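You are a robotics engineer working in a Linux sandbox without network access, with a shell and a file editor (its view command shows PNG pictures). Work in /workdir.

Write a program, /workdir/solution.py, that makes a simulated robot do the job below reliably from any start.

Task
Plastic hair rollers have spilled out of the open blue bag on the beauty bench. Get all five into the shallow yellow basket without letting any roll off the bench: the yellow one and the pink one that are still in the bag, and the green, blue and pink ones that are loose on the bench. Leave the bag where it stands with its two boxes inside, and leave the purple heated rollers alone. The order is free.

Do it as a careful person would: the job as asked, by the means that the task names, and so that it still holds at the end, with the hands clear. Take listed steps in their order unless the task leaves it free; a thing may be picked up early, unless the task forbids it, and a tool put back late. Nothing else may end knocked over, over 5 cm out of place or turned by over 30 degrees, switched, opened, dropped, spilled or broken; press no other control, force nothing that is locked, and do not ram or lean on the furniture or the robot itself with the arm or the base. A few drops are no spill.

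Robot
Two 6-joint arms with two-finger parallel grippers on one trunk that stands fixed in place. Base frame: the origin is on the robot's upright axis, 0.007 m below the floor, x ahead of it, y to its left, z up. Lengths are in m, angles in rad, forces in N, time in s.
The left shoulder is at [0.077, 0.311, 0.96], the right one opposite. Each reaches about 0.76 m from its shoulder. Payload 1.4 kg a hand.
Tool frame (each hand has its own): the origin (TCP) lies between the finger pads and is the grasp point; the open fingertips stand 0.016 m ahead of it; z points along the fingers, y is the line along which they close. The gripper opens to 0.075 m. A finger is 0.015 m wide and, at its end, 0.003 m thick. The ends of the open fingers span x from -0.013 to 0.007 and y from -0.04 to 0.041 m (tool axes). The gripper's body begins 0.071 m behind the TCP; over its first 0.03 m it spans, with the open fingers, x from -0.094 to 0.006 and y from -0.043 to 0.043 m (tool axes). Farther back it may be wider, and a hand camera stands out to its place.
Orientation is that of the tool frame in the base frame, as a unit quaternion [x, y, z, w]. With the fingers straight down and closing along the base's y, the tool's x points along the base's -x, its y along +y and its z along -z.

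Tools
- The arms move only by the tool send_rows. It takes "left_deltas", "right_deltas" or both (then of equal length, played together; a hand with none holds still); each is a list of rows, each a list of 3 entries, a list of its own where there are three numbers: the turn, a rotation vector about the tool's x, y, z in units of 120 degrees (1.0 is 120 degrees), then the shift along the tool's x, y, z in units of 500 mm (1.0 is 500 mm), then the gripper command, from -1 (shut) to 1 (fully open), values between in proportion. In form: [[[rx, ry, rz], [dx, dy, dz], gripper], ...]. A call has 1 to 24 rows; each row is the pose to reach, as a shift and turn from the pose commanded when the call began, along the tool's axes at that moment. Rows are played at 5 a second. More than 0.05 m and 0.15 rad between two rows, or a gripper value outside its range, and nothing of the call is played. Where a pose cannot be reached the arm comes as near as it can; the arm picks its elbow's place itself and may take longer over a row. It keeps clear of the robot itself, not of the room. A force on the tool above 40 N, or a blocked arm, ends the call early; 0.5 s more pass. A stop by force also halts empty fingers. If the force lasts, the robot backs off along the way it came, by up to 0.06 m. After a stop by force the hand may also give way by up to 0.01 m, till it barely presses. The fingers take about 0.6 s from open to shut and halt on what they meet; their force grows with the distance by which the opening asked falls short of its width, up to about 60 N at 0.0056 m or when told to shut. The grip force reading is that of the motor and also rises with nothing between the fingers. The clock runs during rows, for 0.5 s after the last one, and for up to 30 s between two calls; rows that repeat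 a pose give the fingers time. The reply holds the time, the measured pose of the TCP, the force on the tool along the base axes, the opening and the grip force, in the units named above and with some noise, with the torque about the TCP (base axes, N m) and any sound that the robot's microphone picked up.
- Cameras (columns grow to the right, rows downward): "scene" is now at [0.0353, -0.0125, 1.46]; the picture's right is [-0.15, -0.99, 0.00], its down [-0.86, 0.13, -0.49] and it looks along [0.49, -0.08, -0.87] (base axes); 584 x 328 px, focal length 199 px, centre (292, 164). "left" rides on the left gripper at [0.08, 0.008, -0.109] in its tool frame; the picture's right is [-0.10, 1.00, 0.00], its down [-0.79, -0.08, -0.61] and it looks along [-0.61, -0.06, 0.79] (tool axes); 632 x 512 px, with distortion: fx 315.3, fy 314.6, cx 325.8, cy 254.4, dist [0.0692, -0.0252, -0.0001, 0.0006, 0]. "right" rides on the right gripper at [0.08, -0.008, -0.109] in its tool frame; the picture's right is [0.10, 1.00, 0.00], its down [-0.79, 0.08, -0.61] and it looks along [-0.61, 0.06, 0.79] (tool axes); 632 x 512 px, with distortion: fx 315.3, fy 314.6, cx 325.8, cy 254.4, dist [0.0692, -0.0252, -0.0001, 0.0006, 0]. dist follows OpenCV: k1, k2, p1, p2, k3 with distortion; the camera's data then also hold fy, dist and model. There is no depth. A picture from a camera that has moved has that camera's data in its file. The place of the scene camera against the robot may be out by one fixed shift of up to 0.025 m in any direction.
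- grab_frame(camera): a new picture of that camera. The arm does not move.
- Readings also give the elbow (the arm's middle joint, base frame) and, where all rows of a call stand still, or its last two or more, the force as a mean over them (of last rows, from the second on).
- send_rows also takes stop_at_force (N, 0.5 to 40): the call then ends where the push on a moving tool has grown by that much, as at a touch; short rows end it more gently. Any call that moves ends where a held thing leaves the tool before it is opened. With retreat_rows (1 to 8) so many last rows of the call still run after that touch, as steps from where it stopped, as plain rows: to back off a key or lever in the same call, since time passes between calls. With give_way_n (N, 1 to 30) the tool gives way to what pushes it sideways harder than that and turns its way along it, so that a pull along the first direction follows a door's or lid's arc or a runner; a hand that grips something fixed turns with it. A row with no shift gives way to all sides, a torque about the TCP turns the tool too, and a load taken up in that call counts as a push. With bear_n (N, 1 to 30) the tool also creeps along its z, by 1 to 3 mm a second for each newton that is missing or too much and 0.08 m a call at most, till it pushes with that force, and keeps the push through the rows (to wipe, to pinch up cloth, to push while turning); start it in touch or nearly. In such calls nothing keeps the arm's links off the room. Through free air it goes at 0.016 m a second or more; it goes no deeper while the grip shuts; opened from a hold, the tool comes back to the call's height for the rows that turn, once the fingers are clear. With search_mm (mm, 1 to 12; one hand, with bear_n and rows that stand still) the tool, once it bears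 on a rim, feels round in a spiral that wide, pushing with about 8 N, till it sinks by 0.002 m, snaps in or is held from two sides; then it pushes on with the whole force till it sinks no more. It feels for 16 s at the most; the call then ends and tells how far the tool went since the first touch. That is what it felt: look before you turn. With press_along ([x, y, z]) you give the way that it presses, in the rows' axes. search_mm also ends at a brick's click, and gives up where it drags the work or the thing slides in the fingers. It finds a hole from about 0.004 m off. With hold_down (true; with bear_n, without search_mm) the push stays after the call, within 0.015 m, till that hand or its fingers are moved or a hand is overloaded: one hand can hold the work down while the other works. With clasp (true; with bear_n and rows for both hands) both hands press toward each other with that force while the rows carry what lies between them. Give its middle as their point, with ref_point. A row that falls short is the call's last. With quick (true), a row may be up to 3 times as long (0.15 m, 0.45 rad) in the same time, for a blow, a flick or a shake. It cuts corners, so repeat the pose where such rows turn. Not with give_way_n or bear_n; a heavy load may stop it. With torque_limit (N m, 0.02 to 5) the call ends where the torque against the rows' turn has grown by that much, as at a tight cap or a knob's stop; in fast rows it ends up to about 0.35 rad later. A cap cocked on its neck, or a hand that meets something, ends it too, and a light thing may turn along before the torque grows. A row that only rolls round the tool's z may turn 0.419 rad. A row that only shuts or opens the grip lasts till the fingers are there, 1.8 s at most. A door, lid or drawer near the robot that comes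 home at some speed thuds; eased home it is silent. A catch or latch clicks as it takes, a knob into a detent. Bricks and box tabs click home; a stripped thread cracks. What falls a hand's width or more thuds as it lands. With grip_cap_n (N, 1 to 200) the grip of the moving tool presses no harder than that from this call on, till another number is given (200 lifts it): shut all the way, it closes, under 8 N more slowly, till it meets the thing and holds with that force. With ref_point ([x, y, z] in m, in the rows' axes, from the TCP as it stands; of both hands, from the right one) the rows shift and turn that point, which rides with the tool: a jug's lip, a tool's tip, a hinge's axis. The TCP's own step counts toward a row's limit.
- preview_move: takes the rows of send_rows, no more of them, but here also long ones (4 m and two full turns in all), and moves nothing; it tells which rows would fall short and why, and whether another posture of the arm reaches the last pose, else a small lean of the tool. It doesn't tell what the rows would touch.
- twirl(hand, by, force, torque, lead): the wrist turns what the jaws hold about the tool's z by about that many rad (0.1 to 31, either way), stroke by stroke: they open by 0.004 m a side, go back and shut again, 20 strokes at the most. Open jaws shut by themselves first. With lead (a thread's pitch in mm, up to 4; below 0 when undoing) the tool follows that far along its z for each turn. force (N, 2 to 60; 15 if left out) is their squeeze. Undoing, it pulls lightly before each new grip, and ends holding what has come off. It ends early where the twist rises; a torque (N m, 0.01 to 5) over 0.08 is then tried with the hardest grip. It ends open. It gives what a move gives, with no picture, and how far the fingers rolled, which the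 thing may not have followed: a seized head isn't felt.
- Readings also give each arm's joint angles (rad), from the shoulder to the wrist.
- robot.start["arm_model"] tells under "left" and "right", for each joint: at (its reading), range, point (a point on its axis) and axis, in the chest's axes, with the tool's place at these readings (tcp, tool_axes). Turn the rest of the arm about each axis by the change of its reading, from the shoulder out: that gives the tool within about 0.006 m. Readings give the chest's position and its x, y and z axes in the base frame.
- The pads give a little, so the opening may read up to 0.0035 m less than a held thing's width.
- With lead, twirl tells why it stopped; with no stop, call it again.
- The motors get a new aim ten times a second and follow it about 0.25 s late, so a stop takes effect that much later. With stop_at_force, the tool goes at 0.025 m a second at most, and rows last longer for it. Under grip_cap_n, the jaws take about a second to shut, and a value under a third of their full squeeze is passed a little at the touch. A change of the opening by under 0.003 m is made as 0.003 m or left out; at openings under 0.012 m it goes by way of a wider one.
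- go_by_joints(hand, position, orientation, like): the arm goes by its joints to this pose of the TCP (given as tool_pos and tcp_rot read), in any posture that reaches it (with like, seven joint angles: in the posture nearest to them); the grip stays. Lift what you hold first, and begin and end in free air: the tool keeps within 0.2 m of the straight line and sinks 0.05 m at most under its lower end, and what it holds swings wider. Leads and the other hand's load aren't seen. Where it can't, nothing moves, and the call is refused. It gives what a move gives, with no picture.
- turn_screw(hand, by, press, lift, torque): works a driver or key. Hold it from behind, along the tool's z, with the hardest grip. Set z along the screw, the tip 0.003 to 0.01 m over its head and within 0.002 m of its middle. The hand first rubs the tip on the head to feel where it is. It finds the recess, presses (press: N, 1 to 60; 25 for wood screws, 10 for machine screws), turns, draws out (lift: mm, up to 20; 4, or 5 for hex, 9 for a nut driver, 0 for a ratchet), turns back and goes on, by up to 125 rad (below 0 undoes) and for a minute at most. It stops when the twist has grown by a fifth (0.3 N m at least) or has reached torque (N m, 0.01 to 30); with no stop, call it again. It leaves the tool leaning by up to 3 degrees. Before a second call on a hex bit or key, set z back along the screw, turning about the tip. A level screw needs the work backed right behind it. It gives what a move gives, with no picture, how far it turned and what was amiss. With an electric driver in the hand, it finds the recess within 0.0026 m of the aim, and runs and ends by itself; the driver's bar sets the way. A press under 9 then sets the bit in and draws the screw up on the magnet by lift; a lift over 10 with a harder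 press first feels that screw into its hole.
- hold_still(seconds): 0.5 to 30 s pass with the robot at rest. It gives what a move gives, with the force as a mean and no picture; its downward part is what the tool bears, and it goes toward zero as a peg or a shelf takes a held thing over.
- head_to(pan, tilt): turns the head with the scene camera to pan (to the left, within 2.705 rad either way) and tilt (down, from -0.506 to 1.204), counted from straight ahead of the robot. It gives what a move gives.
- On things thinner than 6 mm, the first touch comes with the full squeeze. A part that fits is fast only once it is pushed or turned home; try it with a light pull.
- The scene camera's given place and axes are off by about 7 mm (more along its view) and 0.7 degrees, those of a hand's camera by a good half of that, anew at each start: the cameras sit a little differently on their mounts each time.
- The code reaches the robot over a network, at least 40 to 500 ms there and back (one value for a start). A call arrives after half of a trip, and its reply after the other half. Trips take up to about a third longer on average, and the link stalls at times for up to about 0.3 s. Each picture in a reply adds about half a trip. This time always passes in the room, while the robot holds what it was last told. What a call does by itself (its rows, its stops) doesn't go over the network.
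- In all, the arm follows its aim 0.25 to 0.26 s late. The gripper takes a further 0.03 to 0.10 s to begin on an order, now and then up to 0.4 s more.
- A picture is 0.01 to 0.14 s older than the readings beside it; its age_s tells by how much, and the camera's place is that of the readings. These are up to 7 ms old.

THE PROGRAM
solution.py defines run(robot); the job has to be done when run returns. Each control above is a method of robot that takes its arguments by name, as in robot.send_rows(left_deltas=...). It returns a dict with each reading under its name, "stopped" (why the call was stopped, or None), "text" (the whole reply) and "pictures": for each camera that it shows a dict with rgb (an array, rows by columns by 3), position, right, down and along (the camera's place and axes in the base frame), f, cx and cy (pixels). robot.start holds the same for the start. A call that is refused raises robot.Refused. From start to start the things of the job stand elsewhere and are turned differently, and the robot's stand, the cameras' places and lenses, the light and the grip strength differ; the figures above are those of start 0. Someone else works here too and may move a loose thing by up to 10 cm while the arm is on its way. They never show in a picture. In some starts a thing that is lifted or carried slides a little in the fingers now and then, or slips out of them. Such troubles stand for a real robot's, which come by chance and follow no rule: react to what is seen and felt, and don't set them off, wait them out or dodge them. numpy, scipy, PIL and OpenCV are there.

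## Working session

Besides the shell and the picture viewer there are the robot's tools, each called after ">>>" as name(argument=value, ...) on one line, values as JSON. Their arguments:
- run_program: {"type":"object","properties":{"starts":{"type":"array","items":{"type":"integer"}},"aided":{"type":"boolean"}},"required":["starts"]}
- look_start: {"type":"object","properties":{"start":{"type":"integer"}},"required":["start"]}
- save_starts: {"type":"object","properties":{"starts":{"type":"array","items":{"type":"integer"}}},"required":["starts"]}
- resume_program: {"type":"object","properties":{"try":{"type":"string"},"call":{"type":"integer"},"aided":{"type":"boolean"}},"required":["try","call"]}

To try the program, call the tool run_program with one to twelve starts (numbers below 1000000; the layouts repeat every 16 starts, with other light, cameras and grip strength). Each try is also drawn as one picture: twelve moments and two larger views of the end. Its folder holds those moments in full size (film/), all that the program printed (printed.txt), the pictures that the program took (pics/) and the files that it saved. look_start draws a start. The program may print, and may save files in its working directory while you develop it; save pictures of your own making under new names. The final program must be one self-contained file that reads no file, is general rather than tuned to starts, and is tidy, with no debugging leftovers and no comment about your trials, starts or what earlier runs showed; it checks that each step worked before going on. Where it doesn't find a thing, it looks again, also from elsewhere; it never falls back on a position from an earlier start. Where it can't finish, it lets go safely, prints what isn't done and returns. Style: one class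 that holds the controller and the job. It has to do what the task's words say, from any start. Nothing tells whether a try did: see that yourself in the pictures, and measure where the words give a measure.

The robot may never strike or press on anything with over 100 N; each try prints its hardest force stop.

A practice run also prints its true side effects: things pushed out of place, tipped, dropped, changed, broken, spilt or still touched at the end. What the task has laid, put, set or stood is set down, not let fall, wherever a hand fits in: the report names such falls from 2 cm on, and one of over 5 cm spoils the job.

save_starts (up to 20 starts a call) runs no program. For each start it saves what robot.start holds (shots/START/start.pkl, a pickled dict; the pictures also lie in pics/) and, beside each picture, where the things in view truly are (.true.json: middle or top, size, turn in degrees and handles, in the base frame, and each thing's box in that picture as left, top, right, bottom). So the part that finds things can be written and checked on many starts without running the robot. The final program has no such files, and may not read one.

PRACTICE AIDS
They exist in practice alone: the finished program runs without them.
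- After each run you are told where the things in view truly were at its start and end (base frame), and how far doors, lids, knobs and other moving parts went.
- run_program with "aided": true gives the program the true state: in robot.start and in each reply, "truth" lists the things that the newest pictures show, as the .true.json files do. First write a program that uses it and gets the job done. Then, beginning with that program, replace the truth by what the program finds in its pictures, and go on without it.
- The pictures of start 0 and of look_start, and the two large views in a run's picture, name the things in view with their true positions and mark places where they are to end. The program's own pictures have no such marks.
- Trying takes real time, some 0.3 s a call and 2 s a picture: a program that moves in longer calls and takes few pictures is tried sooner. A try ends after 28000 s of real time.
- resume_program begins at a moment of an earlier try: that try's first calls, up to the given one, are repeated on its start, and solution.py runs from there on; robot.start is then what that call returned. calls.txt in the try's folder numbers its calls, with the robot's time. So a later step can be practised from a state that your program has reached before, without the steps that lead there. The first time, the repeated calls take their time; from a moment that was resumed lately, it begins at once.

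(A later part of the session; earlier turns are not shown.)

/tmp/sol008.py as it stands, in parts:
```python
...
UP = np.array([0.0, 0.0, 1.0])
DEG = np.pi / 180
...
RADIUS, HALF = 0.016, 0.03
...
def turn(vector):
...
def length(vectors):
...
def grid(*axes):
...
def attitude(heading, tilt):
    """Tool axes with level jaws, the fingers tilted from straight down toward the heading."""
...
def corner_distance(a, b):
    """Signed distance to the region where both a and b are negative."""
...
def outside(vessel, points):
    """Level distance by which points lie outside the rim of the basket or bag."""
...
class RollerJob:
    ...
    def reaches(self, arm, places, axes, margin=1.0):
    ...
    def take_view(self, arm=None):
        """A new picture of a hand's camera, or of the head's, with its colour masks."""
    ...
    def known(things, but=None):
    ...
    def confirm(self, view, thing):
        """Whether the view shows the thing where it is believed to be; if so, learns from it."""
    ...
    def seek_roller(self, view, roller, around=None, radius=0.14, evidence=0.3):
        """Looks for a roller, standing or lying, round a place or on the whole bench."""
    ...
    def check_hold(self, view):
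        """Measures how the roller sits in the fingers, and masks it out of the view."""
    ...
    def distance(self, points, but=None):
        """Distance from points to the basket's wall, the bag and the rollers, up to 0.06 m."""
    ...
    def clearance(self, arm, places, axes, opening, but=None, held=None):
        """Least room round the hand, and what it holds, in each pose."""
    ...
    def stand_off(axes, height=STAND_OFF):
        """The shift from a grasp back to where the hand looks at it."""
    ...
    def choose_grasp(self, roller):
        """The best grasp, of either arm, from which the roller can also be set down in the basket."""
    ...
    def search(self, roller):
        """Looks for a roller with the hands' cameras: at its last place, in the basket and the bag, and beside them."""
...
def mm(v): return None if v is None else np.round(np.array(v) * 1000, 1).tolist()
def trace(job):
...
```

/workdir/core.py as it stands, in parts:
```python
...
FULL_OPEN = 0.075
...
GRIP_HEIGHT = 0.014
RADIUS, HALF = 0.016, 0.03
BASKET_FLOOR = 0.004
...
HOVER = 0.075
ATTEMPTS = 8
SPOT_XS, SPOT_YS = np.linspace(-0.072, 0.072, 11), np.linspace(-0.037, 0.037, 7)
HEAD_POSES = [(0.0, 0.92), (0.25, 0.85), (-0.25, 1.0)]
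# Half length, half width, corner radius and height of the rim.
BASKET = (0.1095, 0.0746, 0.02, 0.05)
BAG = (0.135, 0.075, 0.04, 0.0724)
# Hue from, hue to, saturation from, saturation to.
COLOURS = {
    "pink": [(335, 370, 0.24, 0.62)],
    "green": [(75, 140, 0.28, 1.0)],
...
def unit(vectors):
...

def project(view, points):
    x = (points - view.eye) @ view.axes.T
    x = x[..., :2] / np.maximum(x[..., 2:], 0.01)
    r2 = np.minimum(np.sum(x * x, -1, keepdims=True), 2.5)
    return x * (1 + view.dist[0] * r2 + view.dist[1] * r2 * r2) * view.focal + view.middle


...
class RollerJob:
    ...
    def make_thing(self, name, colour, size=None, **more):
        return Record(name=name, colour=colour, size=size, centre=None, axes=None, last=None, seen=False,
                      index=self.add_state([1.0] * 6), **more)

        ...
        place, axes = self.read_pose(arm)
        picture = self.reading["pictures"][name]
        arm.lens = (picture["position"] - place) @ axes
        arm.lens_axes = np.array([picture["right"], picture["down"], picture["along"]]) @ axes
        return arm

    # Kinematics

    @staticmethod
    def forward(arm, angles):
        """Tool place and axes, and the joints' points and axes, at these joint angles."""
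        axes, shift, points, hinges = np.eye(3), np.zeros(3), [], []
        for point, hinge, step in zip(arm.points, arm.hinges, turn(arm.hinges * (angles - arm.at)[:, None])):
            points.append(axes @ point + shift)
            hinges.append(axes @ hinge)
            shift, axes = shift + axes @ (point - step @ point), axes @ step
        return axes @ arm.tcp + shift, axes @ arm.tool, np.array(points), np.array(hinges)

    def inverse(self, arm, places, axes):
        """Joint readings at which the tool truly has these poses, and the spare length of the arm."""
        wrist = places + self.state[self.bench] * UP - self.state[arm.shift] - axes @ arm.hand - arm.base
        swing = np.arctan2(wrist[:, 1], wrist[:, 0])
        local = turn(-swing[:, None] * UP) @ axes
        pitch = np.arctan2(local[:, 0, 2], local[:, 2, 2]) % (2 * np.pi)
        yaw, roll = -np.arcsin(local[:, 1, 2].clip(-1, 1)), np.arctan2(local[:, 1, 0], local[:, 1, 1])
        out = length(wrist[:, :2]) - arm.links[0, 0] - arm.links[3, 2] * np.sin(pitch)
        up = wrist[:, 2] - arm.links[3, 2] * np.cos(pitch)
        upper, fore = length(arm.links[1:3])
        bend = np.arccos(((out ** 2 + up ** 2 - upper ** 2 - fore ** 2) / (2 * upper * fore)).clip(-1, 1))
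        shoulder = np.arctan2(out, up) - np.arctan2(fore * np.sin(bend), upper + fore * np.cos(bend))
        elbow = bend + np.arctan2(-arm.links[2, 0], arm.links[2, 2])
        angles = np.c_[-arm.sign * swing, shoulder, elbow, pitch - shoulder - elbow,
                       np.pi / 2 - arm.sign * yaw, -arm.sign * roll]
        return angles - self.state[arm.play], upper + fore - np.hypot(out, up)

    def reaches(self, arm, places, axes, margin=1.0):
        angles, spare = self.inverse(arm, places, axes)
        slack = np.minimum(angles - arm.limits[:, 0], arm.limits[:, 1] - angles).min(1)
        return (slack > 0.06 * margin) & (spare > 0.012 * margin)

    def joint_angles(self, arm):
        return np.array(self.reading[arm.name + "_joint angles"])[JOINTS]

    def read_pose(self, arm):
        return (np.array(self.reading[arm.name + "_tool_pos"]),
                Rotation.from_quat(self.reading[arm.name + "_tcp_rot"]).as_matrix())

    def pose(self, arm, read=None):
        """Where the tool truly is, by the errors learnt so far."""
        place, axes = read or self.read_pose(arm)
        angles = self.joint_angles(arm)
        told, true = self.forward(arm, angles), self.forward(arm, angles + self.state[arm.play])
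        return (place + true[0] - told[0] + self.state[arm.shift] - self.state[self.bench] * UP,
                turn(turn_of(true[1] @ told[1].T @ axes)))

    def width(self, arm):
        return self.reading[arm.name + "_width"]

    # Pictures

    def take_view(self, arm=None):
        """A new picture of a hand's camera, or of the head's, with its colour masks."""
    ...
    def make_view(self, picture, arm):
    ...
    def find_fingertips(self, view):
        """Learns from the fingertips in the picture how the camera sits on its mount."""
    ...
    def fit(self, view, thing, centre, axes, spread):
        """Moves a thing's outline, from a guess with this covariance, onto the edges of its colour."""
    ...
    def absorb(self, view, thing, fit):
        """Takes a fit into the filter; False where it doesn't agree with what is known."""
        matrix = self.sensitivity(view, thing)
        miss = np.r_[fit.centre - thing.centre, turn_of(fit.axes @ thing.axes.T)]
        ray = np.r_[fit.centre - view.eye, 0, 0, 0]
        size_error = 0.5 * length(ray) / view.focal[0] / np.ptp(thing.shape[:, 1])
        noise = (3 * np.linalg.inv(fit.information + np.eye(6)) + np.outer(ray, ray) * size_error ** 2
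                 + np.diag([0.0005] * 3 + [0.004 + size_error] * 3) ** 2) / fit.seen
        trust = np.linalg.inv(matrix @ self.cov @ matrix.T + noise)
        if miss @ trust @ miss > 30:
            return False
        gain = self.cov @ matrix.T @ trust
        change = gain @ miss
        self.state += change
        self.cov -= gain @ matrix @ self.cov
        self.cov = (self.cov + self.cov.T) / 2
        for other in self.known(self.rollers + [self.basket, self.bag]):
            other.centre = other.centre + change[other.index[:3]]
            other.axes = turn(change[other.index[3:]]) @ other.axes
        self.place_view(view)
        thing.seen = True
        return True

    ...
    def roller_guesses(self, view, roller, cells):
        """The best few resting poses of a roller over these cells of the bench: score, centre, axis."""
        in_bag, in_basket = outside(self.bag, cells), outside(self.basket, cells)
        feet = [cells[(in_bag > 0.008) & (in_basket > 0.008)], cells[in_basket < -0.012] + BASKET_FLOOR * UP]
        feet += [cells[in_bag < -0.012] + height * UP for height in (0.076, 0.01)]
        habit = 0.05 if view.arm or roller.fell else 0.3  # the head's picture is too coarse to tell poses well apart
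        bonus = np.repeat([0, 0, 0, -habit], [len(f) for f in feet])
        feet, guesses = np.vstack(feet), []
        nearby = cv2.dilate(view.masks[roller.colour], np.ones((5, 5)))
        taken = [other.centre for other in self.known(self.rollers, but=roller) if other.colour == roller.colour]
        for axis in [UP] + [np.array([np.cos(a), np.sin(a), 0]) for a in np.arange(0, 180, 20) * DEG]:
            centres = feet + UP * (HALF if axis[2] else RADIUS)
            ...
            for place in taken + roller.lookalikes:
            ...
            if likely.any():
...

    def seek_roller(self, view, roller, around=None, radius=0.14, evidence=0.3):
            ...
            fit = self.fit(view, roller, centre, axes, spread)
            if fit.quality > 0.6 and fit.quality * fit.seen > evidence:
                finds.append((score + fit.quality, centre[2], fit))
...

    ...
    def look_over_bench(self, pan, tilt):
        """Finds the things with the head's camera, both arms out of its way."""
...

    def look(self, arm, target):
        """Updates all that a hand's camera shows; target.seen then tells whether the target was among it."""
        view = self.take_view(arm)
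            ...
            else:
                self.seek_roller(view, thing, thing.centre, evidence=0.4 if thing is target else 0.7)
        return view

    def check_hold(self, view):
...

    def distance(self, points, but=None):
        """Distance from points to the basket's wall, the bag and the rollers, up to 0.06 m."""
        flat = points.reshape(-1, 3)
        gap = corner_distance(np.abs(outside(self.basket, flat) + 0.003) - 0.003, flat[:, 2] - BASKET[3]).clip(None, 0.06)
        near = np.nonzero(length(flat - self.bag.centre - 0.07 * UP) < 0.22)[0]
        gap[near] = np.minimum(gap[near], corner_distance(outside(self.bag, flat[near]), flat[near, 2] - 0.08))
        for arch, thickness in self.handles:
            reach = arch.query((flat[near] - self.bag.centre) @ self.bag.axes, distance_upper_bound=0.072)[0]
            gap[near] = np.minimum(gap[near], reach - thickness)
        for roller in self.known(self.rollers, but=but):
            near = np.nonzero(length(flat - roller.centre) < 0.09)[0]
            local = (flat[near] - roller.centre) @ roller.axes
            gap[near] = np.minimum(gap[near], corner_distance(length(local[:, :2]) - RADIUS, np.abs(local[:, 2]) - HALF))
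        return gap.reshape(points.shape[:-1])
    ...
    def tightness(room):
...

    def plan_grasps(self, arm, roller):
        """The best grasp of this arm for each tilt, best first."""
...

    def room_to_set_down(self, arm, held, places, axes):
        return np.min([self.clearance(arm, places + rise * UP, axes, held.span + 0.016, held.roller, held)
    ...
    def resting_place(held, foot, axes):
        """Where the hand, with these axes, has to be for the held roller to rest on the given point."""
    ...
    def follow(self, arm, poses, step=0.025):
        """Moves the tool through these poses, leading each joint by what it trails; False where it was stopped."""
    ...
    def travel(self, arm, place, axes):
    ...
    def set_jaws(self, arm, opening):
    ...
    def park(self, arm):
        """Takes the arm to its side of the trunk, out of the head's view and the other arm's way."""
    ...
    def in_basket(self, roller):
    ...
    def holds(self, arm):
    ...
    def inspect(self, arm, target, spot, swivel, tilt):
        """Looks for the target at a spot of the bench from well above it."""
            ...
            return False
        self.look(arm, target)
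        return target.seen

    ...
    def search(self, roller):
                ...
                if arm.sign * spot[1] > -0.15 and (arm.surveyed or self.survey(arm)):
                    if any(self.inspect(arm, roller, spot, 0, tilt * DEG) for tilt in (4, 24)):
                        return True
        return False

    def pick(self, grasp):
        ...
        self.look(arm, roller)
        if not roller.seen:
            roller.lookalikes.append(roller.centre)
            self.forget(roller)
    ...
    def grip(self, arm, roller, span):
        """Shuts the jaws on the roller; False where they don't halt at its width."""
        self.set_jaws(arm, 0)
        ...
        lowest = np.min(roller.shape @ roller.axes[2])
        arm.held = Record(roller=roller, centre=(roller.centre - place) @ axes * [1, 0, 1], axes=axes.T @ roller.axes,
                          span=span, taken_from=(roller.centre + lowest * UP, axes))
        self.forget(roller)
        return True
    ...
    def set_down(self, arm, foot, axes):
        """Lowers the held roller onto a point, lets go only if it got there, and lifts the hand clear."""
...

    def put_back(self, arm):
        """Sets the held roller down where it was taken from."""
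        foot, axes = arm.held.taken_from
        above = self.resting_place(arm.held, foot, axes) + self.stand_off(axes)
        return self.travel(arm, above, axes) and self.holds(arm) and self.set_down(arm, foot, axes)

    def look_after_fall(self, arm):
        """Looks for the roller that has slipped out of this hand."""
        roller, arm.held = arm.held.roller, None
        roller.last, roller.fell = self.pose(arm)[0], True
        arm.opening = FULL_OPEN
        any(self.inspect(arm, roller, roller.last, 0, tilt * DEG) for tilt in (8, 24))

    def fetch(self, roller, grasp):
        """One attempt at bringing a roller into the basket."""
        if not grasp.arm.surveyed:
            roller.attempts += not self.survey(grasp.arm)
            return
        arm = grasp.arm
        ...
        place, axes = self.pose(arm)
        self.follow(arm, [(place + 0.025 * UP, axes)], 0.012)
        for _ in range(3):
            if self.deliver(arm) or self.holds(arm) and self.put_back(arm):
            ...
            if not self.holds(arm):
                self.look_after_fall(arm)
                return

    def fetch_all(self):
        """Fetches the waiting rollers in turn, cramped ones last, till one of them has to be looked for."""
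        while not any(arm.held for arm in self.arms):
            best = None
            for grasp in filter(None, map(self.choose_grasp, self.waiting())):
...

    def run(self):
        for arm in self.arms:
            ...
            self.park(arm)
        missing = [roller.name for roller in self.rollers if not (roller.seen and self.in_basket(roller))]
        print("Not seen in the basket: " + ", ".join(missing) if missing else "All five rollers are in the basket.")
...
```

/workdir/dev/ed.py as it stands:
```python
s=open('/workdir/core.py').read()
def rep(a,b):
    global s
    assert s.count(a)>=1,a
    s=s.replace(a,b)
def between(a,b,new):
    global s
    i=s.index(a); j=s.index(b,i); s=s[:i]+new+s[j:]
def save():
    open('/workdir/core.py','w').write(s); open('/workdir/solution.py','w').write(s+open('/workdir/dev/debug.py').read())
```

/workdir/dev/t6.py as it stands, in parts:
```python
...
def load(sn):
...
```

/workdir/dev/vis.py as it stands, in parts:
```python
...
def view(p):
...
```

```bash
cd /workdir && python3 - <<'E'
import pickle,numpy as np
for s in (0,3,13):
    st,log=pickle.load(open(f'runs/008_start{s}/log.pkl','rb'))
    T={t['name']:t for t in st['truth']}
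    b=T['baby bag']; 
    for n in ('baby bag','prayer beads box','laundry soap box'):
        print({k:v for k,v in T[n].items() if k not in('box','boxes')})
E
cat > dev/t11.py <<'E'
# false positives of a whole-view seek
import sys; sys.path.insert(0,'dev')
from t6 import *
from multiprocessing import Pool
import copy
def go(d):
    out=[];n=0
    for sn in pickle.load(open(d+'/snaps.pkl','rb'))[1::3]:
        j,arm=load(sn)
        if j.bag.centre is None: continue
        v=j.take_view(arm)
        if arm and arm.held: j.check_hold(v)
        for t in [j.basket,j.bag]+j.rollers: j.confirm(v,t)
        for r in j.rollers[:4]:
            f=copy.deepcopy(r); f.centre=None; f.fell=True; fits=[]
            j.absorb=lambda v,t,fit:fits.append(fit); j.assume=lambda *a:None
            n+=1
            if j.seek_roller(v,f,evidence=0.3): out.append(f'{sn[0]}{"h" if arm else "S"} {r.colour} q{fits[0].quality:.2f} s{fits[0].seen:.2f} {np.round(fits[0].centre*1000).astype(int).tolist()} bag{outside(j.bag,fits[0].centre)*1000:.0f} bk{outside(j.basket,fits[0].centre)*1000:.0f}')
    return d,n,out
for d,n,out in Pool(2).map(go,sorted(glob.glob('runs/007_*'))): print(d,n,*out,sep='\n    ' if out else ' ')
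E
python3 dev/t11.py
```

```text
{'name': 'baby bag', 'centre': [0.588, -0.29, 0.888], 'size': [0.27, 0.15, 0.202], 'yaw': 92.0, 'tilt': 0, 'foot_top_z': [0.787, 0.989]}
{'name': 'prayer beads box', 'centre': [0.575, -0.214, 0.825], 'size': [0.08, 0.05, 0.06], 'yaw': 93.0, 'tilt': 0, 'foot_top_z': [0.795, 0.855]}
{'name': 'laundry soap box', 'centre': [0.581, -0.338, 0.834], 'size': [0.13, 0.06, 0.075], 'yaw': 85.0, 'tilt': 1, 'foot_top_z': [0.796, 0.872]}
{'name': 'baby bag', 'centre': [0.499, -0.223, 0.875], 'size': [0.27, 0.15, 0.202], 'yaw': 92.0, 'tilt': 0, 'foot_top_z': [0.774, 0.976]}
{'name': 'prayer beads box', 'centre': [0.487, -0.146, 0.812], 'size': [0.08, 0.05, 0.06], 'yaw': 92.0, 'tilt': 0, 'foot_top_z': [0.782, 0.842]}
{'name': 'laundry soap box', 'centre': [0.492, -0.271, 0.821], 'size': [0.13, 0.06, 0.075], 'yaw': 84.0, 'tilt': 1, 'foot_top_z': [0.782, 0.859]}
{'name': 'baby bag', 'centre': [0.612, -0.185, 0.885], 'size': [0.27, 0.15, 0.202], 'yaw': 89.0, 'tilt': 0, 'foot_top_z': [0.784, 0.986]}
{'name': 'prayer beads box', 'centre': [0.604, -0.108, 0.822], 'size': [0.08, 0.05, 0.06], 'yaw': 89.0, 'tilt': 0, 'foot_top_z': [0.792, 0.852]}
{'name': 'laundry soap box', 'centre': [0.603, -0.233, 0.831], 'size': [0.13, 0.06, 0.075], 'yaw': 82.0, 'tilt': 1, 'foot_top_z': [0.792, 0.869]}
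runs/007_start101
    36
    6h pink q0.60 s0.65 [355, 452, 19] bag524 bk284
    6h yellow q0.74 s0.51 [437, 197, 7] bag261 bk28
    6h green q0.95 s0.78 [479, 208, 43] bag272 bk46
    6h blue q1.00 s0.48 [490, 297, 31] bag361 bk135
    15h green q0.62 s0.70 [480, 204, 43] bag263 bk37
    27h pink q0.77 s0.44 [797, -31, 33] bag240 bk212
    27h yellow q0.89 s0.73 [472, -292, 113] bag-38 bk305
    40h pink q0.63 s0.54 [852, 250, 14] bag439 bk268
    40h yellow q0.73 s0.72 [437, 49, 38] bag108 bk-25
    60h pink q0.61 s0.84 [839, 513, 9] bag646 bk433
    60h blue q0.97 s0.97 [490, 313, 33] bag368 bk141
    71h green q0.82 s0.41 [481, -311, 20] bag-15 bk327
    90h green q0.78 s0.42 [500, -189, 31] bag-61 bk203
runs/007_start102
    36
    6h pink q0.89 s0.59 [880, -73, 34] bag220 bk162
    6h yellow q0.81 s0.47 [759, 217, 15] bag366 bk174
    18h pink q0.62 s1.00 [866, 272, 17] bag459 bk277
    34h pink q0.78 s1.00 [864, 268, 13] bag457 bk276
    71h pink q0.67 s0.55 [855, 243, 32] bag434 bk252
    96h pink q0.72 s0.57 [876, -72, 30] bag224 bk165
    96h yellow q0.67 s0.65 [565, -11, 43] bag130 bk-56
runs/007_start104
    32
    17h pink q0.75 s0.43 [310, 571, 8] bag632 bk383
    42h pink q0.70 s0.72 [754, 538, 18] bag639 bk398
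    42h blue q1.00 s1.00 [522, 248, 37] bag301 bk49
    76h green q0.62 s0.57 [481, -280, 40] bag-44 bk259
    88h pink q0.61 s0.64 [745, 355, 11] bag467 bk251
runs/007_start105
    32
    6h pink q0.92 s0.62 [866, -62, 29] bag232 bk233
    6h green q0.63 s0.52 [618, -386, 26] bag-11 bk293
    6h blue q1.00 s0.56 [525, 262, 29] bag394 bk191
    15h pink q0.70 s1.00 [825, 270, 16] bag444 bk289
    25h pink q0.70 s0.47 [827, 21, 34] bag250 bk187
    25h yellow q0.93 s0.34 [516, -20, 37] bag120 bk-64
    25h blue q0.74 s0.51 [522, 181, 42] bag319 bk114
    39h green q0.74 s0.54 [553, -209, 106] bag-50 bk121
    86h pink q0.64 s0.63 [760, 24, 18] bag205 bk121
runs/007_start106
    32
    6h pink q0.78 s0.53 [876, -52, 17] bag241 bk191
    6h green q0.72 s1.00 [575, 173, 47] bag252 bk53
    6h blue q1.00 s1.00 [486, 245, 41] bag325 bk120
    15h green q0.61 s0.70 [571, 157, 43] bag239 bk41
    38h pink q0.88 s0.60 [876, 126, 29] bag328 bk184
    38h yellow q0.63 s1.00 [773, 239, 15] bag360 bk158
    38h green q0.69 s1.00 [539, -115, 91] bag-36 bk85
runs/007_start107
    32
    6h pink q0.77 s1.00 [870, 653, 18] bag770 bk616
    6h yellow q0.62 s1.00 [650, 320, 10] bag377 bk217
    18h pink q0.68 s1.00 [758, 203, 31] bag332 bk223
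    18h green q0.70 s0.44 [508, -135, 29] bag-49 bk119
    28h pink q0.68 s0.66 [839, 247, 22] bag418 bk311
    42h pink q0.70 s0.59 [755, 202, 29] bag326 bk215
    42h green q0.73 s0.53 [450, -76, 92] bag-36 bk70
    53h pink q0.65 s0.47 [489, 56, 30] bag95 bk-62
    62h pink q0.63 s0.67 [727, 359, 17] bag444 bk291
    74h pink q0.64 s0.80 [802, 719, 14] bag805 bk642
runs/007_start108
    32
    6h pink q0.84 s1.00 [878, 585, 13] bag794 bk638
    6h yellow q1.00 s0.34 [540, 64, 2] bag176 bk33
    6h green q0.69 s0.54 [410, -225, 36] bag-66 bk153
    15h blue q0.90 s0.34 [654, -205, 4] bag161 bk208
    24h yellow q0.88 s0.72 [412, -328, 113] bag-38 bk254
    36h pink q0.78 s0.54 [722, 119, 22] bag333 bk228
    36h yellow q0.65 s1.00 [601, 235, 16] bag362 bk199
    36h green q0.77 s0.58 [392, -145, 82] bag-48 bk71
    36h blue q1.00 s0.88 [385, 162, 36] bag259 bk86
    69h pink q0.63 s0.63 [717, 124, 25] bag331 bk224
runs/007_start109
    32
    6h pink q0.82 s1.00 [875, 563, 18] bag743 bk548
    6h yellow q0.75 s0.50 [600, 13, 9] bag130 bk27
    16h pink q0.66 s0.88 [753, 139, 31] bag324 bk182
    25h yellow q0.86 s0.67 [462, -315, 113] bag-37 bk283
    38h pink q0.63 s1.00 [757, -41, 26] bag229 bk185
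    38h blue q1.00 s1.00 [513, 265, 40] bag348 bk149
    46h pink q0.62 s1.00 [748, 298, 16] bag449 bk260
    46h yellow q1.00 s0.31 [440, -56, 3] bag27 bk23
    46h blue q0.89 s0.38 [519, 264, 27] bag347 bk148
    57h pink q0.63 s0.67 [776, 272, 14] bag442 bk264
    68h pink q0.70 s0.62 [757, 141, 33] bag328 bk188
    80h green q0.64 s0.55 [458, -110, 86] bag-14 bk77
runs/007_start110
    32
    6h pink q0.75 s0.53 [311, 416, 15] bag567 bk288
    6h blue q0.97 s0.57 [400, 286, 29] bag424 bk142
    26h pink q0.76 s0.52 [767, -91, 36] bag226 bk219
    26h blue q0.93 s0.35 [685, -309, 2] bag134 bk287
    38h pink q0.92 s0.44 [769, 90, 28] bag326 bk182
    38h green q0.63 s0.62 [480, -384, 22] bag-18 bk318
    61h green q0.92 s0.62 [405, 189, 31] bag323 bk41
    74h pink q0.73 s0.47 [777, 84, 25] bag328 bk189
    90h green q0.62 s1.00 [457, -192, 82] bag-54 bk138
runs/007_start111
    32
    6h pink q0.65 s1.00 [822, 192, 15] bag394 bk280
    6h blue q0.89 s0.47 [452, 201, 51] bag254 bk42
    17h pink q0.62 s1.00 [767, 316, 16] bag455 bk286
    17h blue q0.63 s0.50 [459, 199, 43] bag253 bk41
    39h pink q0.91 s0.47 [755, 316, 15] bag448 bk276
    59h pink q0.83 s0.49 [761, -34, 15] bag233 bk232
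    59h green q0.68 s1.00 [492, 89, 42] bag144 bk-52
    59h blue q1.00 s0.81 [476, 233, 31] bag288 bk77
    73h pink q0.68 s1.00 [752, -20, 32] bag228 bk221
    81h pink q0.66 s1.00 [763, 314, 16] bag449 bk278
    81h green q0.72 s0.47 [518, -204, 30] bag-13 bk204
runs/007_start112
    32
    6h pink q0.66 s0.53 [757, 225, 23] bag366 bk242
    26h pink q0.83 s1.00 [818, 701, 16] bag789 bk593
    40h pink q0.67 s0.62 [711, 54, 27] bag226 bk177
    50h green q0.68 s1.00 [444, -226, 37] bag-53 bk266
    60h pink q0.96 s0.45 [708, 363, 18] bag437 bk255
runs/007_start98
    32
    6h pink q0.96 s0.82 [520, 184, 42] bag220 bk42
    6h green q0.64 s0.49 [459, -167, 90] bag-19 bk158
    15h pink q0.75 s0.51 [817, 197, 25] bag341 bk208
    15h green q0.72 s0.78 [580, -166, 30] bag-9 bk162
    15h blue q0.98 s0.36 [759, -156, 5] bag170 bk213
    25h pink q0.78 s0.68 [736, -44, 53] bag150 bk126
    25h blue q1.00 s0.32 [677, 719, 11] bag762 bk578
    39h pink q0.67 s1.00 [829, 8, 20] bag253 bk206
    39h green q0.62 s1.00 [476, -64, 96] bag-30 bk58
    60h pink q0.90 s0.49 [803, 198, 22] bag333 bk196
    72h pink q0.85 s0.49 [812, 329, 19] bag441 bk273
    72h blue q0.96 s0.84 [598, 412, 32] bag448 bk265
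    86h green q0.72 s0.69 [502, -248, 23] bag-56 bk242
```

```bash
cd /workdir && python3 - <<'E'
import re,glob
import numpy as np
Q=[]
for f in sorted(glob.glob('runs/00[678]_*/trace.txt')):
    L=[l for l in open(f) if ' follow ' not in l and 'seek_' not in l and 'FAULT' not in l and 'find_fing' not in l]
    for a,b in zip(L,L[1:]):
        m=re.search(r'choose_grasp == (\w+)',a); n=re.search(r'look \w+ True (\w+) roller.*\| (.*)',b)
        if m and n:
            q=re.search(n.group(1)+r':([\d.]+)',n.group(2)); Q.append((float(q.group(1)),f[5:18],n.group(1),b[:6]))
Q.sort(); print(len(Q),Q[:12])
E
python3 - <<'E'
import sys; sys.path.insert(0,'/workdir/dev')
from ed import *
rep('''BAG = (0.135, 0.075, 0.04, 0.0724)
''','''BAG = (0.135, 0.075, 0.04, 0.0724)
# The boxes in the bag's frame: middle, turn, half length and width, height of the top.
BOXES = [((0.076, 0.01, 0), 0.0, (0.04, 0.025), 0.068), ((-0.048, 0.009, 0), -7 * DEG, (0.065, 0.03), 0.085)]
''')
between('''    def distance(self''','''        for roller in self.known(self.rollers, but=but):
            near''','''    def distance(self, points, but=None):
        """Distance from points to the basket's wall, the bag and the rollers, up to 0.06 m."""
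        flat = points.reshape(-1, 3)
        gap = wall_distance(self.basket, flat, 0.006).clip(None, 0.06)
        near = np.nonzero(length(flat - self.bag.centre - 0.07 * UP) < 0.22)[0]
        local = (flat[near] - self.bag.centre) @ self.bag.axes
        parts = [gap[near], wall_distance(self.bag, flat[near], 0.016)]
        parts += [arch.query(local, distance_upper_bound=0.075)[0] - thickness for arch, thickness in self.handles]
        for middle, yaw, halves, top in BOXES:
            beyond = np.abs((local - middle) @ turn(yaw * UP))[:, :2] - halves
            parts.append(corner_distance(corner_distance(*beyond.T), local[:, 2] - top))
        gap[near] = np.min(parts, 0)
''')
rep('''def project(view, points):''','''def wall_distance(vessel, points, thickness):
    return corner_distance(np.abs(outside(vessel, points) + thickness / 2) - thickness / 2, points[..., 2] - vessel.size[3])


def project(view, points):''')
save()
E
cat > dev/t12.py <<'E'
import sys; sys.path.insert(0,'dev')
from t6 import *
for d,c in (('3',95),('8',101)):
    sn=[s for s in pickle.load(open(f'runs/008_start{d}/snaps.pkl','rb')) if s[0]==c][0]
    j,arm=load(sn); r=j.rollers[1]
    print((r.centre-j.bag.centre)@j.bag.axes, r.axes[:,2]@j.bag.axes, j.bag.axes[:,0])
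    g=j.choose_grasp(r); print(d,g and (g.arm.name,g.tilt/DEG,g.room,g.span,g.opening))
E
python3 dev/t12.py
```

```text
108 [(0.61, '008_start102/', 'green', '[107 t'), (0.67, '008_start102/', 'green', '[109 t'), (0.79, '008_start0/tr', 'pink', '[77 t1'), (0.84, '008_start8/tr', 'pink', '[53 t1'), (0.93, '007_start106/', 'yellow', '[23 t4'), (0.96, '007_start98/t', 'yellow', '[23 t4'), (0.96, '008_start5/tr', 'yellow', '[41 t1'), (0.97, '007_start101/', 'yellow', '[24 t4'), (0.97, '007_start102/', 'yellow', '[34 t5'), (0.97, '007_start104/', 'pink', '[60 t1'), (0.97, '007_start108/', 'green', '[38 t7'), (0.97, '007_start110/', 'yellow', '[24 t4')]
[0.08869299 0.01080393 0.08364665] [ 0.71181698 -0.70233325 -0.00667721] [-2.40480427e-02  9.99710795e-01  1.32661021e-04]
3 None
[ 0.01197553 -0.06608492  0.09040098] [ 0.15332041 -0.9881693   0.00377974] [-1.87613842e-02  9.99823985e-01  9.98373200e-05]
8 None
```

```bash
cd /workdir && cat > dev/t13.py <<'E'
import sys; sys.path.insert(0,'dev')
from t6 import *
rng=np.random.default_rng(1)
def best(j,r,skews,alongs,rolls,extras=(0.014,),highs=(0.006,)):
    out=-1
    for arm in j.arms:
        axis=r.axes[:,2]
        q,sk,tilt,al,ro,hi=grid([0,1,2,3],np.array(skews)*DEG,np.arange(-18,63,8)*DEG,alongs,np.array(rolls)*DEG,highs).T
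        k=(q%2==0)|((abs(sk)<0.2)&(al==0)&(ro==0)); q,sk,tilt,al,ro,hi=[x[k] for x in (q,sk,tilt,al,ro,hi)]
        h=np.arctan2(axis[1],axis[0])+q*np.pi/2+sk
        axes=turn(ro[:,None]*axis)@attitude(h,tilt); P=r.centre+al[:,None]*axis+hi[:,None]*UP; back=j.stand_off(axes)
        op=np.where(q%2,0.074,0.046+0.008*(abs(sk)>0.3))
        able=np.all([j.reaches(arm,P+s,axes) for s in (0,back,0.02*UP)],0)
        for w in np.unique(op[able]):
            k=able&(op==w)
            out=max(out,np.min([j.clearance(arm,P[k]+s*back[k],axes[k],w,but=r) for s in (0,.3,.65,1)],0).max())
    return out
cases=[]
for d,c in (('3',95),('8',101)):
    sn=[s for s in pickle.load(open(f'runs/008_start{d}/snaps.pkl','rb')) if s[0]==c][0]
    j,arm=load(sn); r=j.rollers[1]; poses=[(r.centre,r.axes)]
    while len(poses)<16:
        m,yaw,hv,top=BOXES[len(poses)%2]; c=j.bag.centre+j.bag.axes@(np.array(m)+np.r_[rng.uniform(-1,1,2)*hv,top+RADIUS]); a=rng.uniform(0,np.pi)
        A=turn(np.cross(UP,[np.cos(a),np.sin(a),0])*np.pi/2)
        if j.distance(r.shape@A.T+c,but=r).min()>-0.001: poses.append((c,A))
    for r.centre,r.axes in poses:
        print(d,mm((r.centre-j.bag.centre)@j.bag.axes),np.round(r.axes[:2,2],1),[round(1000*best(j,r,*o)) for o in (([-10,0,10],[-.014,0,.014],[0]),([-30,-20,-10,0,10,20,30],[-.021,-.01,0,.01,.021],[0]),([-30,-15,0,15,30],[-.021,0,.021],[-15,0,15]))])
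E
python3 dev/t13.py
```

```text
3 [88.7, 10.8, 83.6] [0.7 0.7] [-1, -1, 5]
3 [-46.5, 36.0, 101.0] [0.9 0.4] [-2, 9, 14]
3 [111.9, 0.6, 84.0] [0.2 1. ] [8, 8, 10]
3 [-5.4, 3.6, 101.0] [-0.2  1. ] [-3, -3, -7]
3 [52.3, -1.9, 84.0] [-0.7  0.7] [-5, -3, -3]
3 [12.0, 22.5, 101.0] [-0.1  1. ] [-6, -6, -5]
3 [58.2, -7.0, 84.0] [-1.   0.1] [-1, -1, -7]
3 [-12.0, 15.8, 101.0] [-1.   0.3] [-7, -6, -4]
3 [76.8, 10.5, 84.0] [-0.7  0.7] [5, 6, 6]
3 [-93.8, 28.2, 101.0] [-0.5  0.8] [7, 8, 13]
3 [51.3, -10.9, 84.0] [-0.9  0.4] [-8, -5, -5]
3 [-1.0, 31.6, 101.0] [0.1 1. ] [-5, -2, 4]
3 [57.9, -14.6, 84.0] [-0.4  0.9] [-7, 0, -3]
3 [-85.0, 17.4, 101.0] [-0.8  0.6] [5, 6, 9]
3 [69.7, 18.2, 84.0] [0.1 1. ] [1, 1, 2]
3 [-36.8, 29.4, 101.0] [-0.7  0.8] [-4, 5, 9]
8 [12.0, -66.1, 90.4] [1.  0.2] [-15, -11, -9]
8 [-65.5, 5.9, 101.0] [0.4 0.9] [-4, 5, 4]
8 [61.1, 0.7, 84.0] [-0.2  1. ] [-6, -6, -4]
8 [-14.3, 14.8, 101.0] [-1.   0.3] [-7, -6, -4]
8 [97.5, 11.3, 84.0] [0.9 0.5] [5, 5, 5]
8 [12.4, 3.1, 101.0] [0.6 0.8] [-8, -7, -6]
8 [86.0, 19.7, 84.0] [-0.1  1. ] [-8, 7, 7]
8 [-66.2, 17.5, 101.0] [0.4 0.9] [0, 2, 3]
8 [95.9, 7.1, 84.0] [0.8 0.6] [7, 7, 7]
8 [4.7, -20.0, 101.0] [0.6 0.8] [-8, -8, -9]
8 [84.5, 25.3, 84.0] [-0.4  0.9] [7, 9, 9]
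8 [-54.9, 1.3, 101.0] [0.1 1. ] [-7, -7, -7]
8 [67.0, 24.6, 84.0] [-0.3  0.9] [-6, -2, 4]
8 [-1.0, 22.9, 101.0] [-0.3  0.9] [-7, -7, 0]
8 [112.3, 24.8, 84.0] [-0.5  0.9] [9, 10, 11]
8 [-3.1, 35.3, 101.0] [1.  0.1] [-8, -7, -6]
```

```bash
cd /workdir && cat > dev/t14.py <<'E'
import re,glob,sys,json
import numpy as np
for pat in sys.argv[1:]:
    first=[];pairs=[];pre=[];rel=[];lift=[]
    for f in sorted(glob.glob(f'runs/{pat}_*/trace.txt')):
        prev=None;last=None
        for l in open(f):
            m=re.search(r'follow True (\[\[.*\]\]) miss (\[.*?\])',l)
            if m:
                P=np.array(json.loads(m.group(1)));e=np.array(json.loads(m.group(2)))
                if len(P)==1:
                    if last=='grip': lift.append(e)
                    elif prev is not None and np.abs(P[0]-prev[0]).max()<=1: pairs.append((prev[1],e))
                    else: first.append(e)
                prev=(P[-1],e); last='f'
            elif 'set_jaws 0.000' in l: pre.append(prev[1]); last='grip'
            elif 'set_jaws' in l: rel.append(prev[1])
    n=lambda a:np.round(np.percentile(np.linalg.norm(a,axis=-1),[50,90,100]),1)
    pairs=np.array(pairs)
    print(pat,'first',len(first),n(first),'corr',len(pairs),n(pairs[:,0]),'->',n(pairs[:,1]),'ratio',np.round(np.sum(pairs[:,0]*pairs[:,1],0)/np.sum(pairs[:,0]**2,0),2),'grip',n(pre),'release',n(rel),np.percentile(np.array(rel)[:,2],[0,50,100]),'lift z',np.percentile(np.array(lift)[:,2],[0,50,100]))
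E
python3 dev/t14.py 007 008
```

```text
007 first 268 [ 4.1 16.1 24.2] corr 140 [ 4.4  8.3 18.7] -> [2.  5.2 9.4] ratio [0.09 0.05 0.03] grip [1.3 2.1 4.8] release [1.2 2.9 4. ] [-1.2   0.55  3.4 ] lift z [-17.2  -9.2   3.4]
008 first 113 [2.1 5.3 9.8] corr 45 [3.2 5.6 7.7] -> [1.7 4.3 6.5] ratio [-0.35 -0.07 -0.02] grip [ 1.4  2.7 10.5] release [2.2 4.  7.9] [-3.7   0.85  7.7 ] lift z [-8.2  -2.45  3.  ]
```

```bash
cd /workdir && python3 - <<'E'
import sys; sys.path.insert(0,'/workdir/dev')
from ed import *
between('''    def plan_grasps(self''','''    def room_to_set_down''','''    @staticmethod
    def standing_grasps(axis, bearing):
        heading, tilt, opening, deep, high = grid(bearing + np.arange(-72, 73, 12) * DEG, np.arange(10, 67, 4) * DEG,
                                                  [0.064, 0.054], [0.002, -0.004], [0, 0.006]).T
        ahead = np.c_[np.cos(heading), np.sin(heading), 0 * heading]
        return Record(heading=heading, tilt=tilt, axes=attitude(heading, tilt), opening=opening,
                      offset=np.outer(GRIP_HEIGHT + high, axis) + deep[:, None] * ahead, span=0 * tilt + 2 * RADIUS,
                      cost=((tilt - 34 * DEG) / 0.35) ** 2 + 150 * (0.064 - opening) - 250 * deep + 400 * high)

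    @staticmethod
    def lying_grasps(axis):
        tilts = np.arange(-18, 63, 8) * DEG
        quarter, tilt, skew, roll, along, opening, span = np.r_[
            grid([0, 2], tilts, np.arange(-30, 31, 15) * DEG, [-0.26, 0, 0.26], np.linspace(-0.02, 0.02, 5),
                 [0.06, 0.048], [2 * RADIUS]),
            grid([1, 3], tilts, [0], [0], [0], [FULL_OPEN], [2 * HALF])].T
        heading = np.arctan2(axis[1], axis[0]) + quarter * np.pi / 2 + skew
        play = opening - span - 0.02 * np.abs(skew)
        return Record(heading=heading, tilt=tilt, axes=turn(np.outer(roll, axis)) @ attitude(heading, tilt),
                      opening=opening, offset=np.outer(along, axis) + 0.006 * UP, span=span,
                      cost=((tilt - 18 * DEG) / 0.35) ** 2 + (skew / 0.2) ** 2 + (roll / 0.15) ** 2
                      + 100 * np.abs(along) + ((0.028 - play) / 0.008) ** 2 + 3 * (quarter % 2))

    def plan_grasps(self, arm, roller):
        """The best grasp of this arm for each tilt. To reach a fallen roller the hand may brush past things."""
        axis = roller.axes[:, 2] * np.copysign(1, roller.axes[2, 2])
        bearing, standing = self.bearing(arm, roller.centre), axis[2] > 0.9
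        options = self.standing_grasps(axis, bearing) if standing else self.lying_grasps(axis)
        places, axes, back = roller.centre + options.offset, options.axes, self.stand_off(options.axes)
        able = np.all([self.reaches(arm, places + shift, axes) for shift in (0, back, 0.02 * UP)], 0)
        room, needed = np.where(able, 1.0, -1.0), -0.009 if roller.fell else 0.001
        for opening, share in product(np.unique(options.opening), (0, 0.3, 0.65, 1)):
            k = (room > needed) & (options.opening == opening)
            if k.any():
                room[k] = np.minimum(room[k], self.clearance(arm, places[k] + share * back[k], axes[k], opening, roller))
        cost = options.cost + 4 * (1 - np.cos(options.heading - bearing)) + self.tightness(room)
        best = {}
        for k in np.argsort(cost):
            if room[k] > needed and options.tilt[k] not in best:
                best[options.tilt[k]] = Record(
                    arm=arm, roller=roller, offset=options.offset[k], axes=axes[k], tilt=options.tilt[k],
                    opening=options.opening[k], span=options.span[k], lift=0.025 * UP if standing else back[k],
                    cost=cost[k], room=room[k])
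        return list(best.values())

''')
rep('''        self.follow(arm, [(place + 0.025 * UP, axes)], 0.012)
''','''        self.follow(arm, [(place + grasp.lift, axes)], 0.012)
''')
rep('''        arm.held = Record(roller=roller, centre=(roller.centre - place) @ axes * [1, 0, 1], axes=axes.T @ roller.axes,
                          span=span, taken_from=(roller.centre + lowest * UP, axes))
''','''        along = roller.axes[:, 2] @ axes
        squared = turn(np.cross(along, unit(along * ([1, 0, 1] if span == 2 * RADIUS else [0, 1, 0]))))
        arm.held = Record(roller=roller, centre=(roller.centre - place) @ axes * [1, 0, 1], span=span,
                          axes=squared @ axes.T @ roller.axes, taken_from=(roller.centre + lowest * UP, axes))
''')
rep('''        """Shuts the jaws on the roller; False where they don't halt at its width."""''','''        """Shuts the jaws on the roller, which squares it to them; False where they don't halt at its width."""''')
rep('''        feet += [cells[in_bag < -0.012] + height * UP for height in (0.076, 0.01)]
''','''        told_from_boxes = roller.colour != "green"
        feet += [cells[(in_bag < -0.004) & told_from_boxes] + height * UP for height in (0.076, 0.01)]
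''')
rep('''        thing.seen = True
        return True''','''        thing.seen, thing.match = True, fit.quality
        return True''')
rep('''last=None, seen=False,
                      index''','''last=None, seen=False, match=0.0,
                      index''')
rep('''            if fit.quality > 0.6 and fit.quality * fit.seen > evidence:''','''            if fit.quality > (GOOD_MATCH if view.arm else 0.6) and fit.quality * fit.seen > evidence:''')
rep('''ATTEMPTS = 8
''','''ATTEMPTS = 8
GOOD_MATCH = 0.72
''')
rep('''        if not roller.seen:
            roller.lookalikes''','''        if not (roller.seen and roller.match > GOOD_MATCH):
            roller.lookalikes''')
rep('''    def look(self, arm, target):
        """Updates all that a hand's camera shows; target.seen then tells whether the target was among it."""''','''    def look(self, arm, target, spot=None):
        """Updates all that a hand's camera shows; target.seen then tells whether it was at its place or the spot."""''')
rep('''            else:
                self.seek_roller(view, thing, thing.centre, evidence=0.4 if thing is target else 0.7)
        return view''','''            elif thing.centre is not None:
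                self.seek_roller(view, thing, thing.centre, evidence=0.4 if thing is target else 0.7)
        if spot is not None and not (target.size or target.seen or self.in_basket(target)):
            if not self.seek_roller(view, target, spot, 0.16, 0.4):
                self.seek_roller(view, target, spot, 0.35, 0.8)
        return view''')
rep('''        self.look(arm, target)
        return target.seen''','''        self.look(arm, target, spot)
        return target.seen and (bool(target.size) or self.in_basket(target) or target.match > GOOD_MATCH)''')
between('''    def put_back(self''','''    def look_after_fall''','''    def put_back(self, arm):
        """Sets the held roller down where it was taken from."""
        foot, axes = arm.held.taken_from
        above = self.resting_place(arm.held, foot, axes) + self.stand_off(axes)
        return self.travel(arm, above, axes) and self.holds(arm) and self.set_down(arm, foot, axes)

    def let_go(self, arm):
        """Lowers the held roller straight down as far as there is room, and opens the hand there."""
        place, axes = self.pose(arm)
        lowest = self.resting_place(arm.held, BASKET_FLOOR * UP, axes)[2]
        places = place - np.outer(np.linspace(0, max(place[2] - lowest, 0), 60), UP)
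        room = self.room_to_set_down(arm, arm.held, places, np.tile(axes, (60, 1, 1)))
        self.follow(arm, [(places[np.cumprod(room[1:] > 0).sum()], axes)], 0.012)
        self.set_jaws(arm, arm.held.span + 0.016)
        arm.held = None
        self.follow(arm, [(place + 0.02 * UP, axes)], 0.015)

''')
between('''    def run(self):''','''        missing = [''','''    def work(self):
        """Looks and fetches in rounds, from another pose of the head after each round that brought nothing."""
        for arm in self.arms:
            self.find_fingertips(self.make_view(self.reading["pictures"][arm.name], arm))
        idle = 0
        while idle < len(HEAD_POSES):
            attempts = sum(roller.attempts for roller in self.rollers)
            if self.look_over_bench(*HEAD_POSES[idle]):
                for roller in self.rollers:
                    if roller.centre is None or not roller.seen or idle and not self.in_basket(roller):
                        self.search(roller)
                if all(roller.seen and self.in_basket(roller) for roller in self.rollers):
                    return
                self.fetch_all()
            idle += attempts == sum(roller.attempts for roller in self.rollers)

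    def run(self):
        try:
            self.work()
        except (self.robot.Refused, np.linalg.LinAlgError) as trouble:
            print("Can't go on:", trouble)
        for arm in self.arms:
            if arm.held:
                self.let_go(arm)
            self.park(arm)
''')
rep('''        while not any(arm.held for arm in self.arms):
            best = None''','''        while True:
            best = None''')
rep('''                self.look_after_fall(arm)
                return
''','''                self.look_after_fall(arm)
                return
        self.let_go(arm)
''')
rep('''                    if any(self.inspect(arm, roller, spot, 0, tilt * DEG) for tilt in (4, 24)):
                        return True
''','''                    if any(self.inspect(arm, roller, spot, 0, tilt * DEG) for tilt in (4, 24)):
                        return True
''')
save()
E
grep -n "def search" -A14 core.py; grep -n "def inspect" -A14 core.py; time python3 dev/t12.py
```

```text
984:    def search(self, roller):
985-        """Looks for a roller with the hands' cameras: at its last place, in the basket and the bag, and beside them."""
986-        last = roller.last if roller.centre is None else roller.centre
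987-        spots = [last, self.basket.centre, self.bag.centre,
988-                 self.basket.centre + [0, 0.27, 0], self.bag.centre - [0, 0.25, 0]]
989-        for spot in [spot for spot in spots if spot is not None]:
990-            for arm in sorted(self.arms, key=lambda a: length(a.base - spot)):
991-                if arm.sign * spot[1] > -0.15 and (arm.surveyed or self.survey(arm)):
992-                    if any(self.inspect(arm, roller, spot, 0, tilt * DEG) for tilt in (4, 24)):
993-                        return True
994-        return False
995-
996-    def pick(self, grasp):
997-        """Takes the roller; False where it has moved meanwhile or isn't in the hand afterwards."""
998-        arm, roller, axes = grasp.arm, grasp.roller, grasp.axes
963:    def inspect(self, arm, target, spot, swivel, tilt):
964-        """Looks for the target at a spot of the bench from well above it."""
965-        self.make_room_for(arm)
966-        heading = self.bearing(arm, spot) + swivel
967-        tilts = tilt + np.arange(0, 44, 4) * DEG
968-        axes, rays = attitude(heading, tilts), attitude(heading, tilts + 13 * DEG)[:, :, 2]
969-        places = spot * [1, 1, 0] + 0.33 * rays / rays[:, 2:] - axes @ arm.lens
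970-        able = self.reaches(arm, places, axes) & (self.clearance(arm, places, axes, FULL_OPEN, held=arm.held) > 0.02)
971-        if not (able.any() and self.travel(arm, places[able][0], axes[able][0])):
972-            return False
973-        self.look(arm, target, spot)
974-        return target.seen and (bool(target.size) or self.in_basket(target) or target.match > GOOD_MATCH)
975-
976-    def survey(self, arm):
977-        """Learns the arm's errors and the basket's place from a look at the basket and its surroundings."""
[0.08869299 0.01080393 0.08364665] [ 0.71181698 -0.70233325 -0.00667721] [-2.40480427e-02  9.99710795e-01  1.32661021e-04]
3 ('right', np.float64(29.999999999999996), np.float64(0.002191334210545091), np.float64(0.032), np.float64(0.06))
[ 0.01197553 -0.06608492  0.09040098] [ 0.15332041 -0.9881693   0.00377974] [-1.87613842e-02  9.99823985e-01  9.98373200e-05]
8 None
real	0m1.567s
user	0m1.671s
sys	0m0.087s
```

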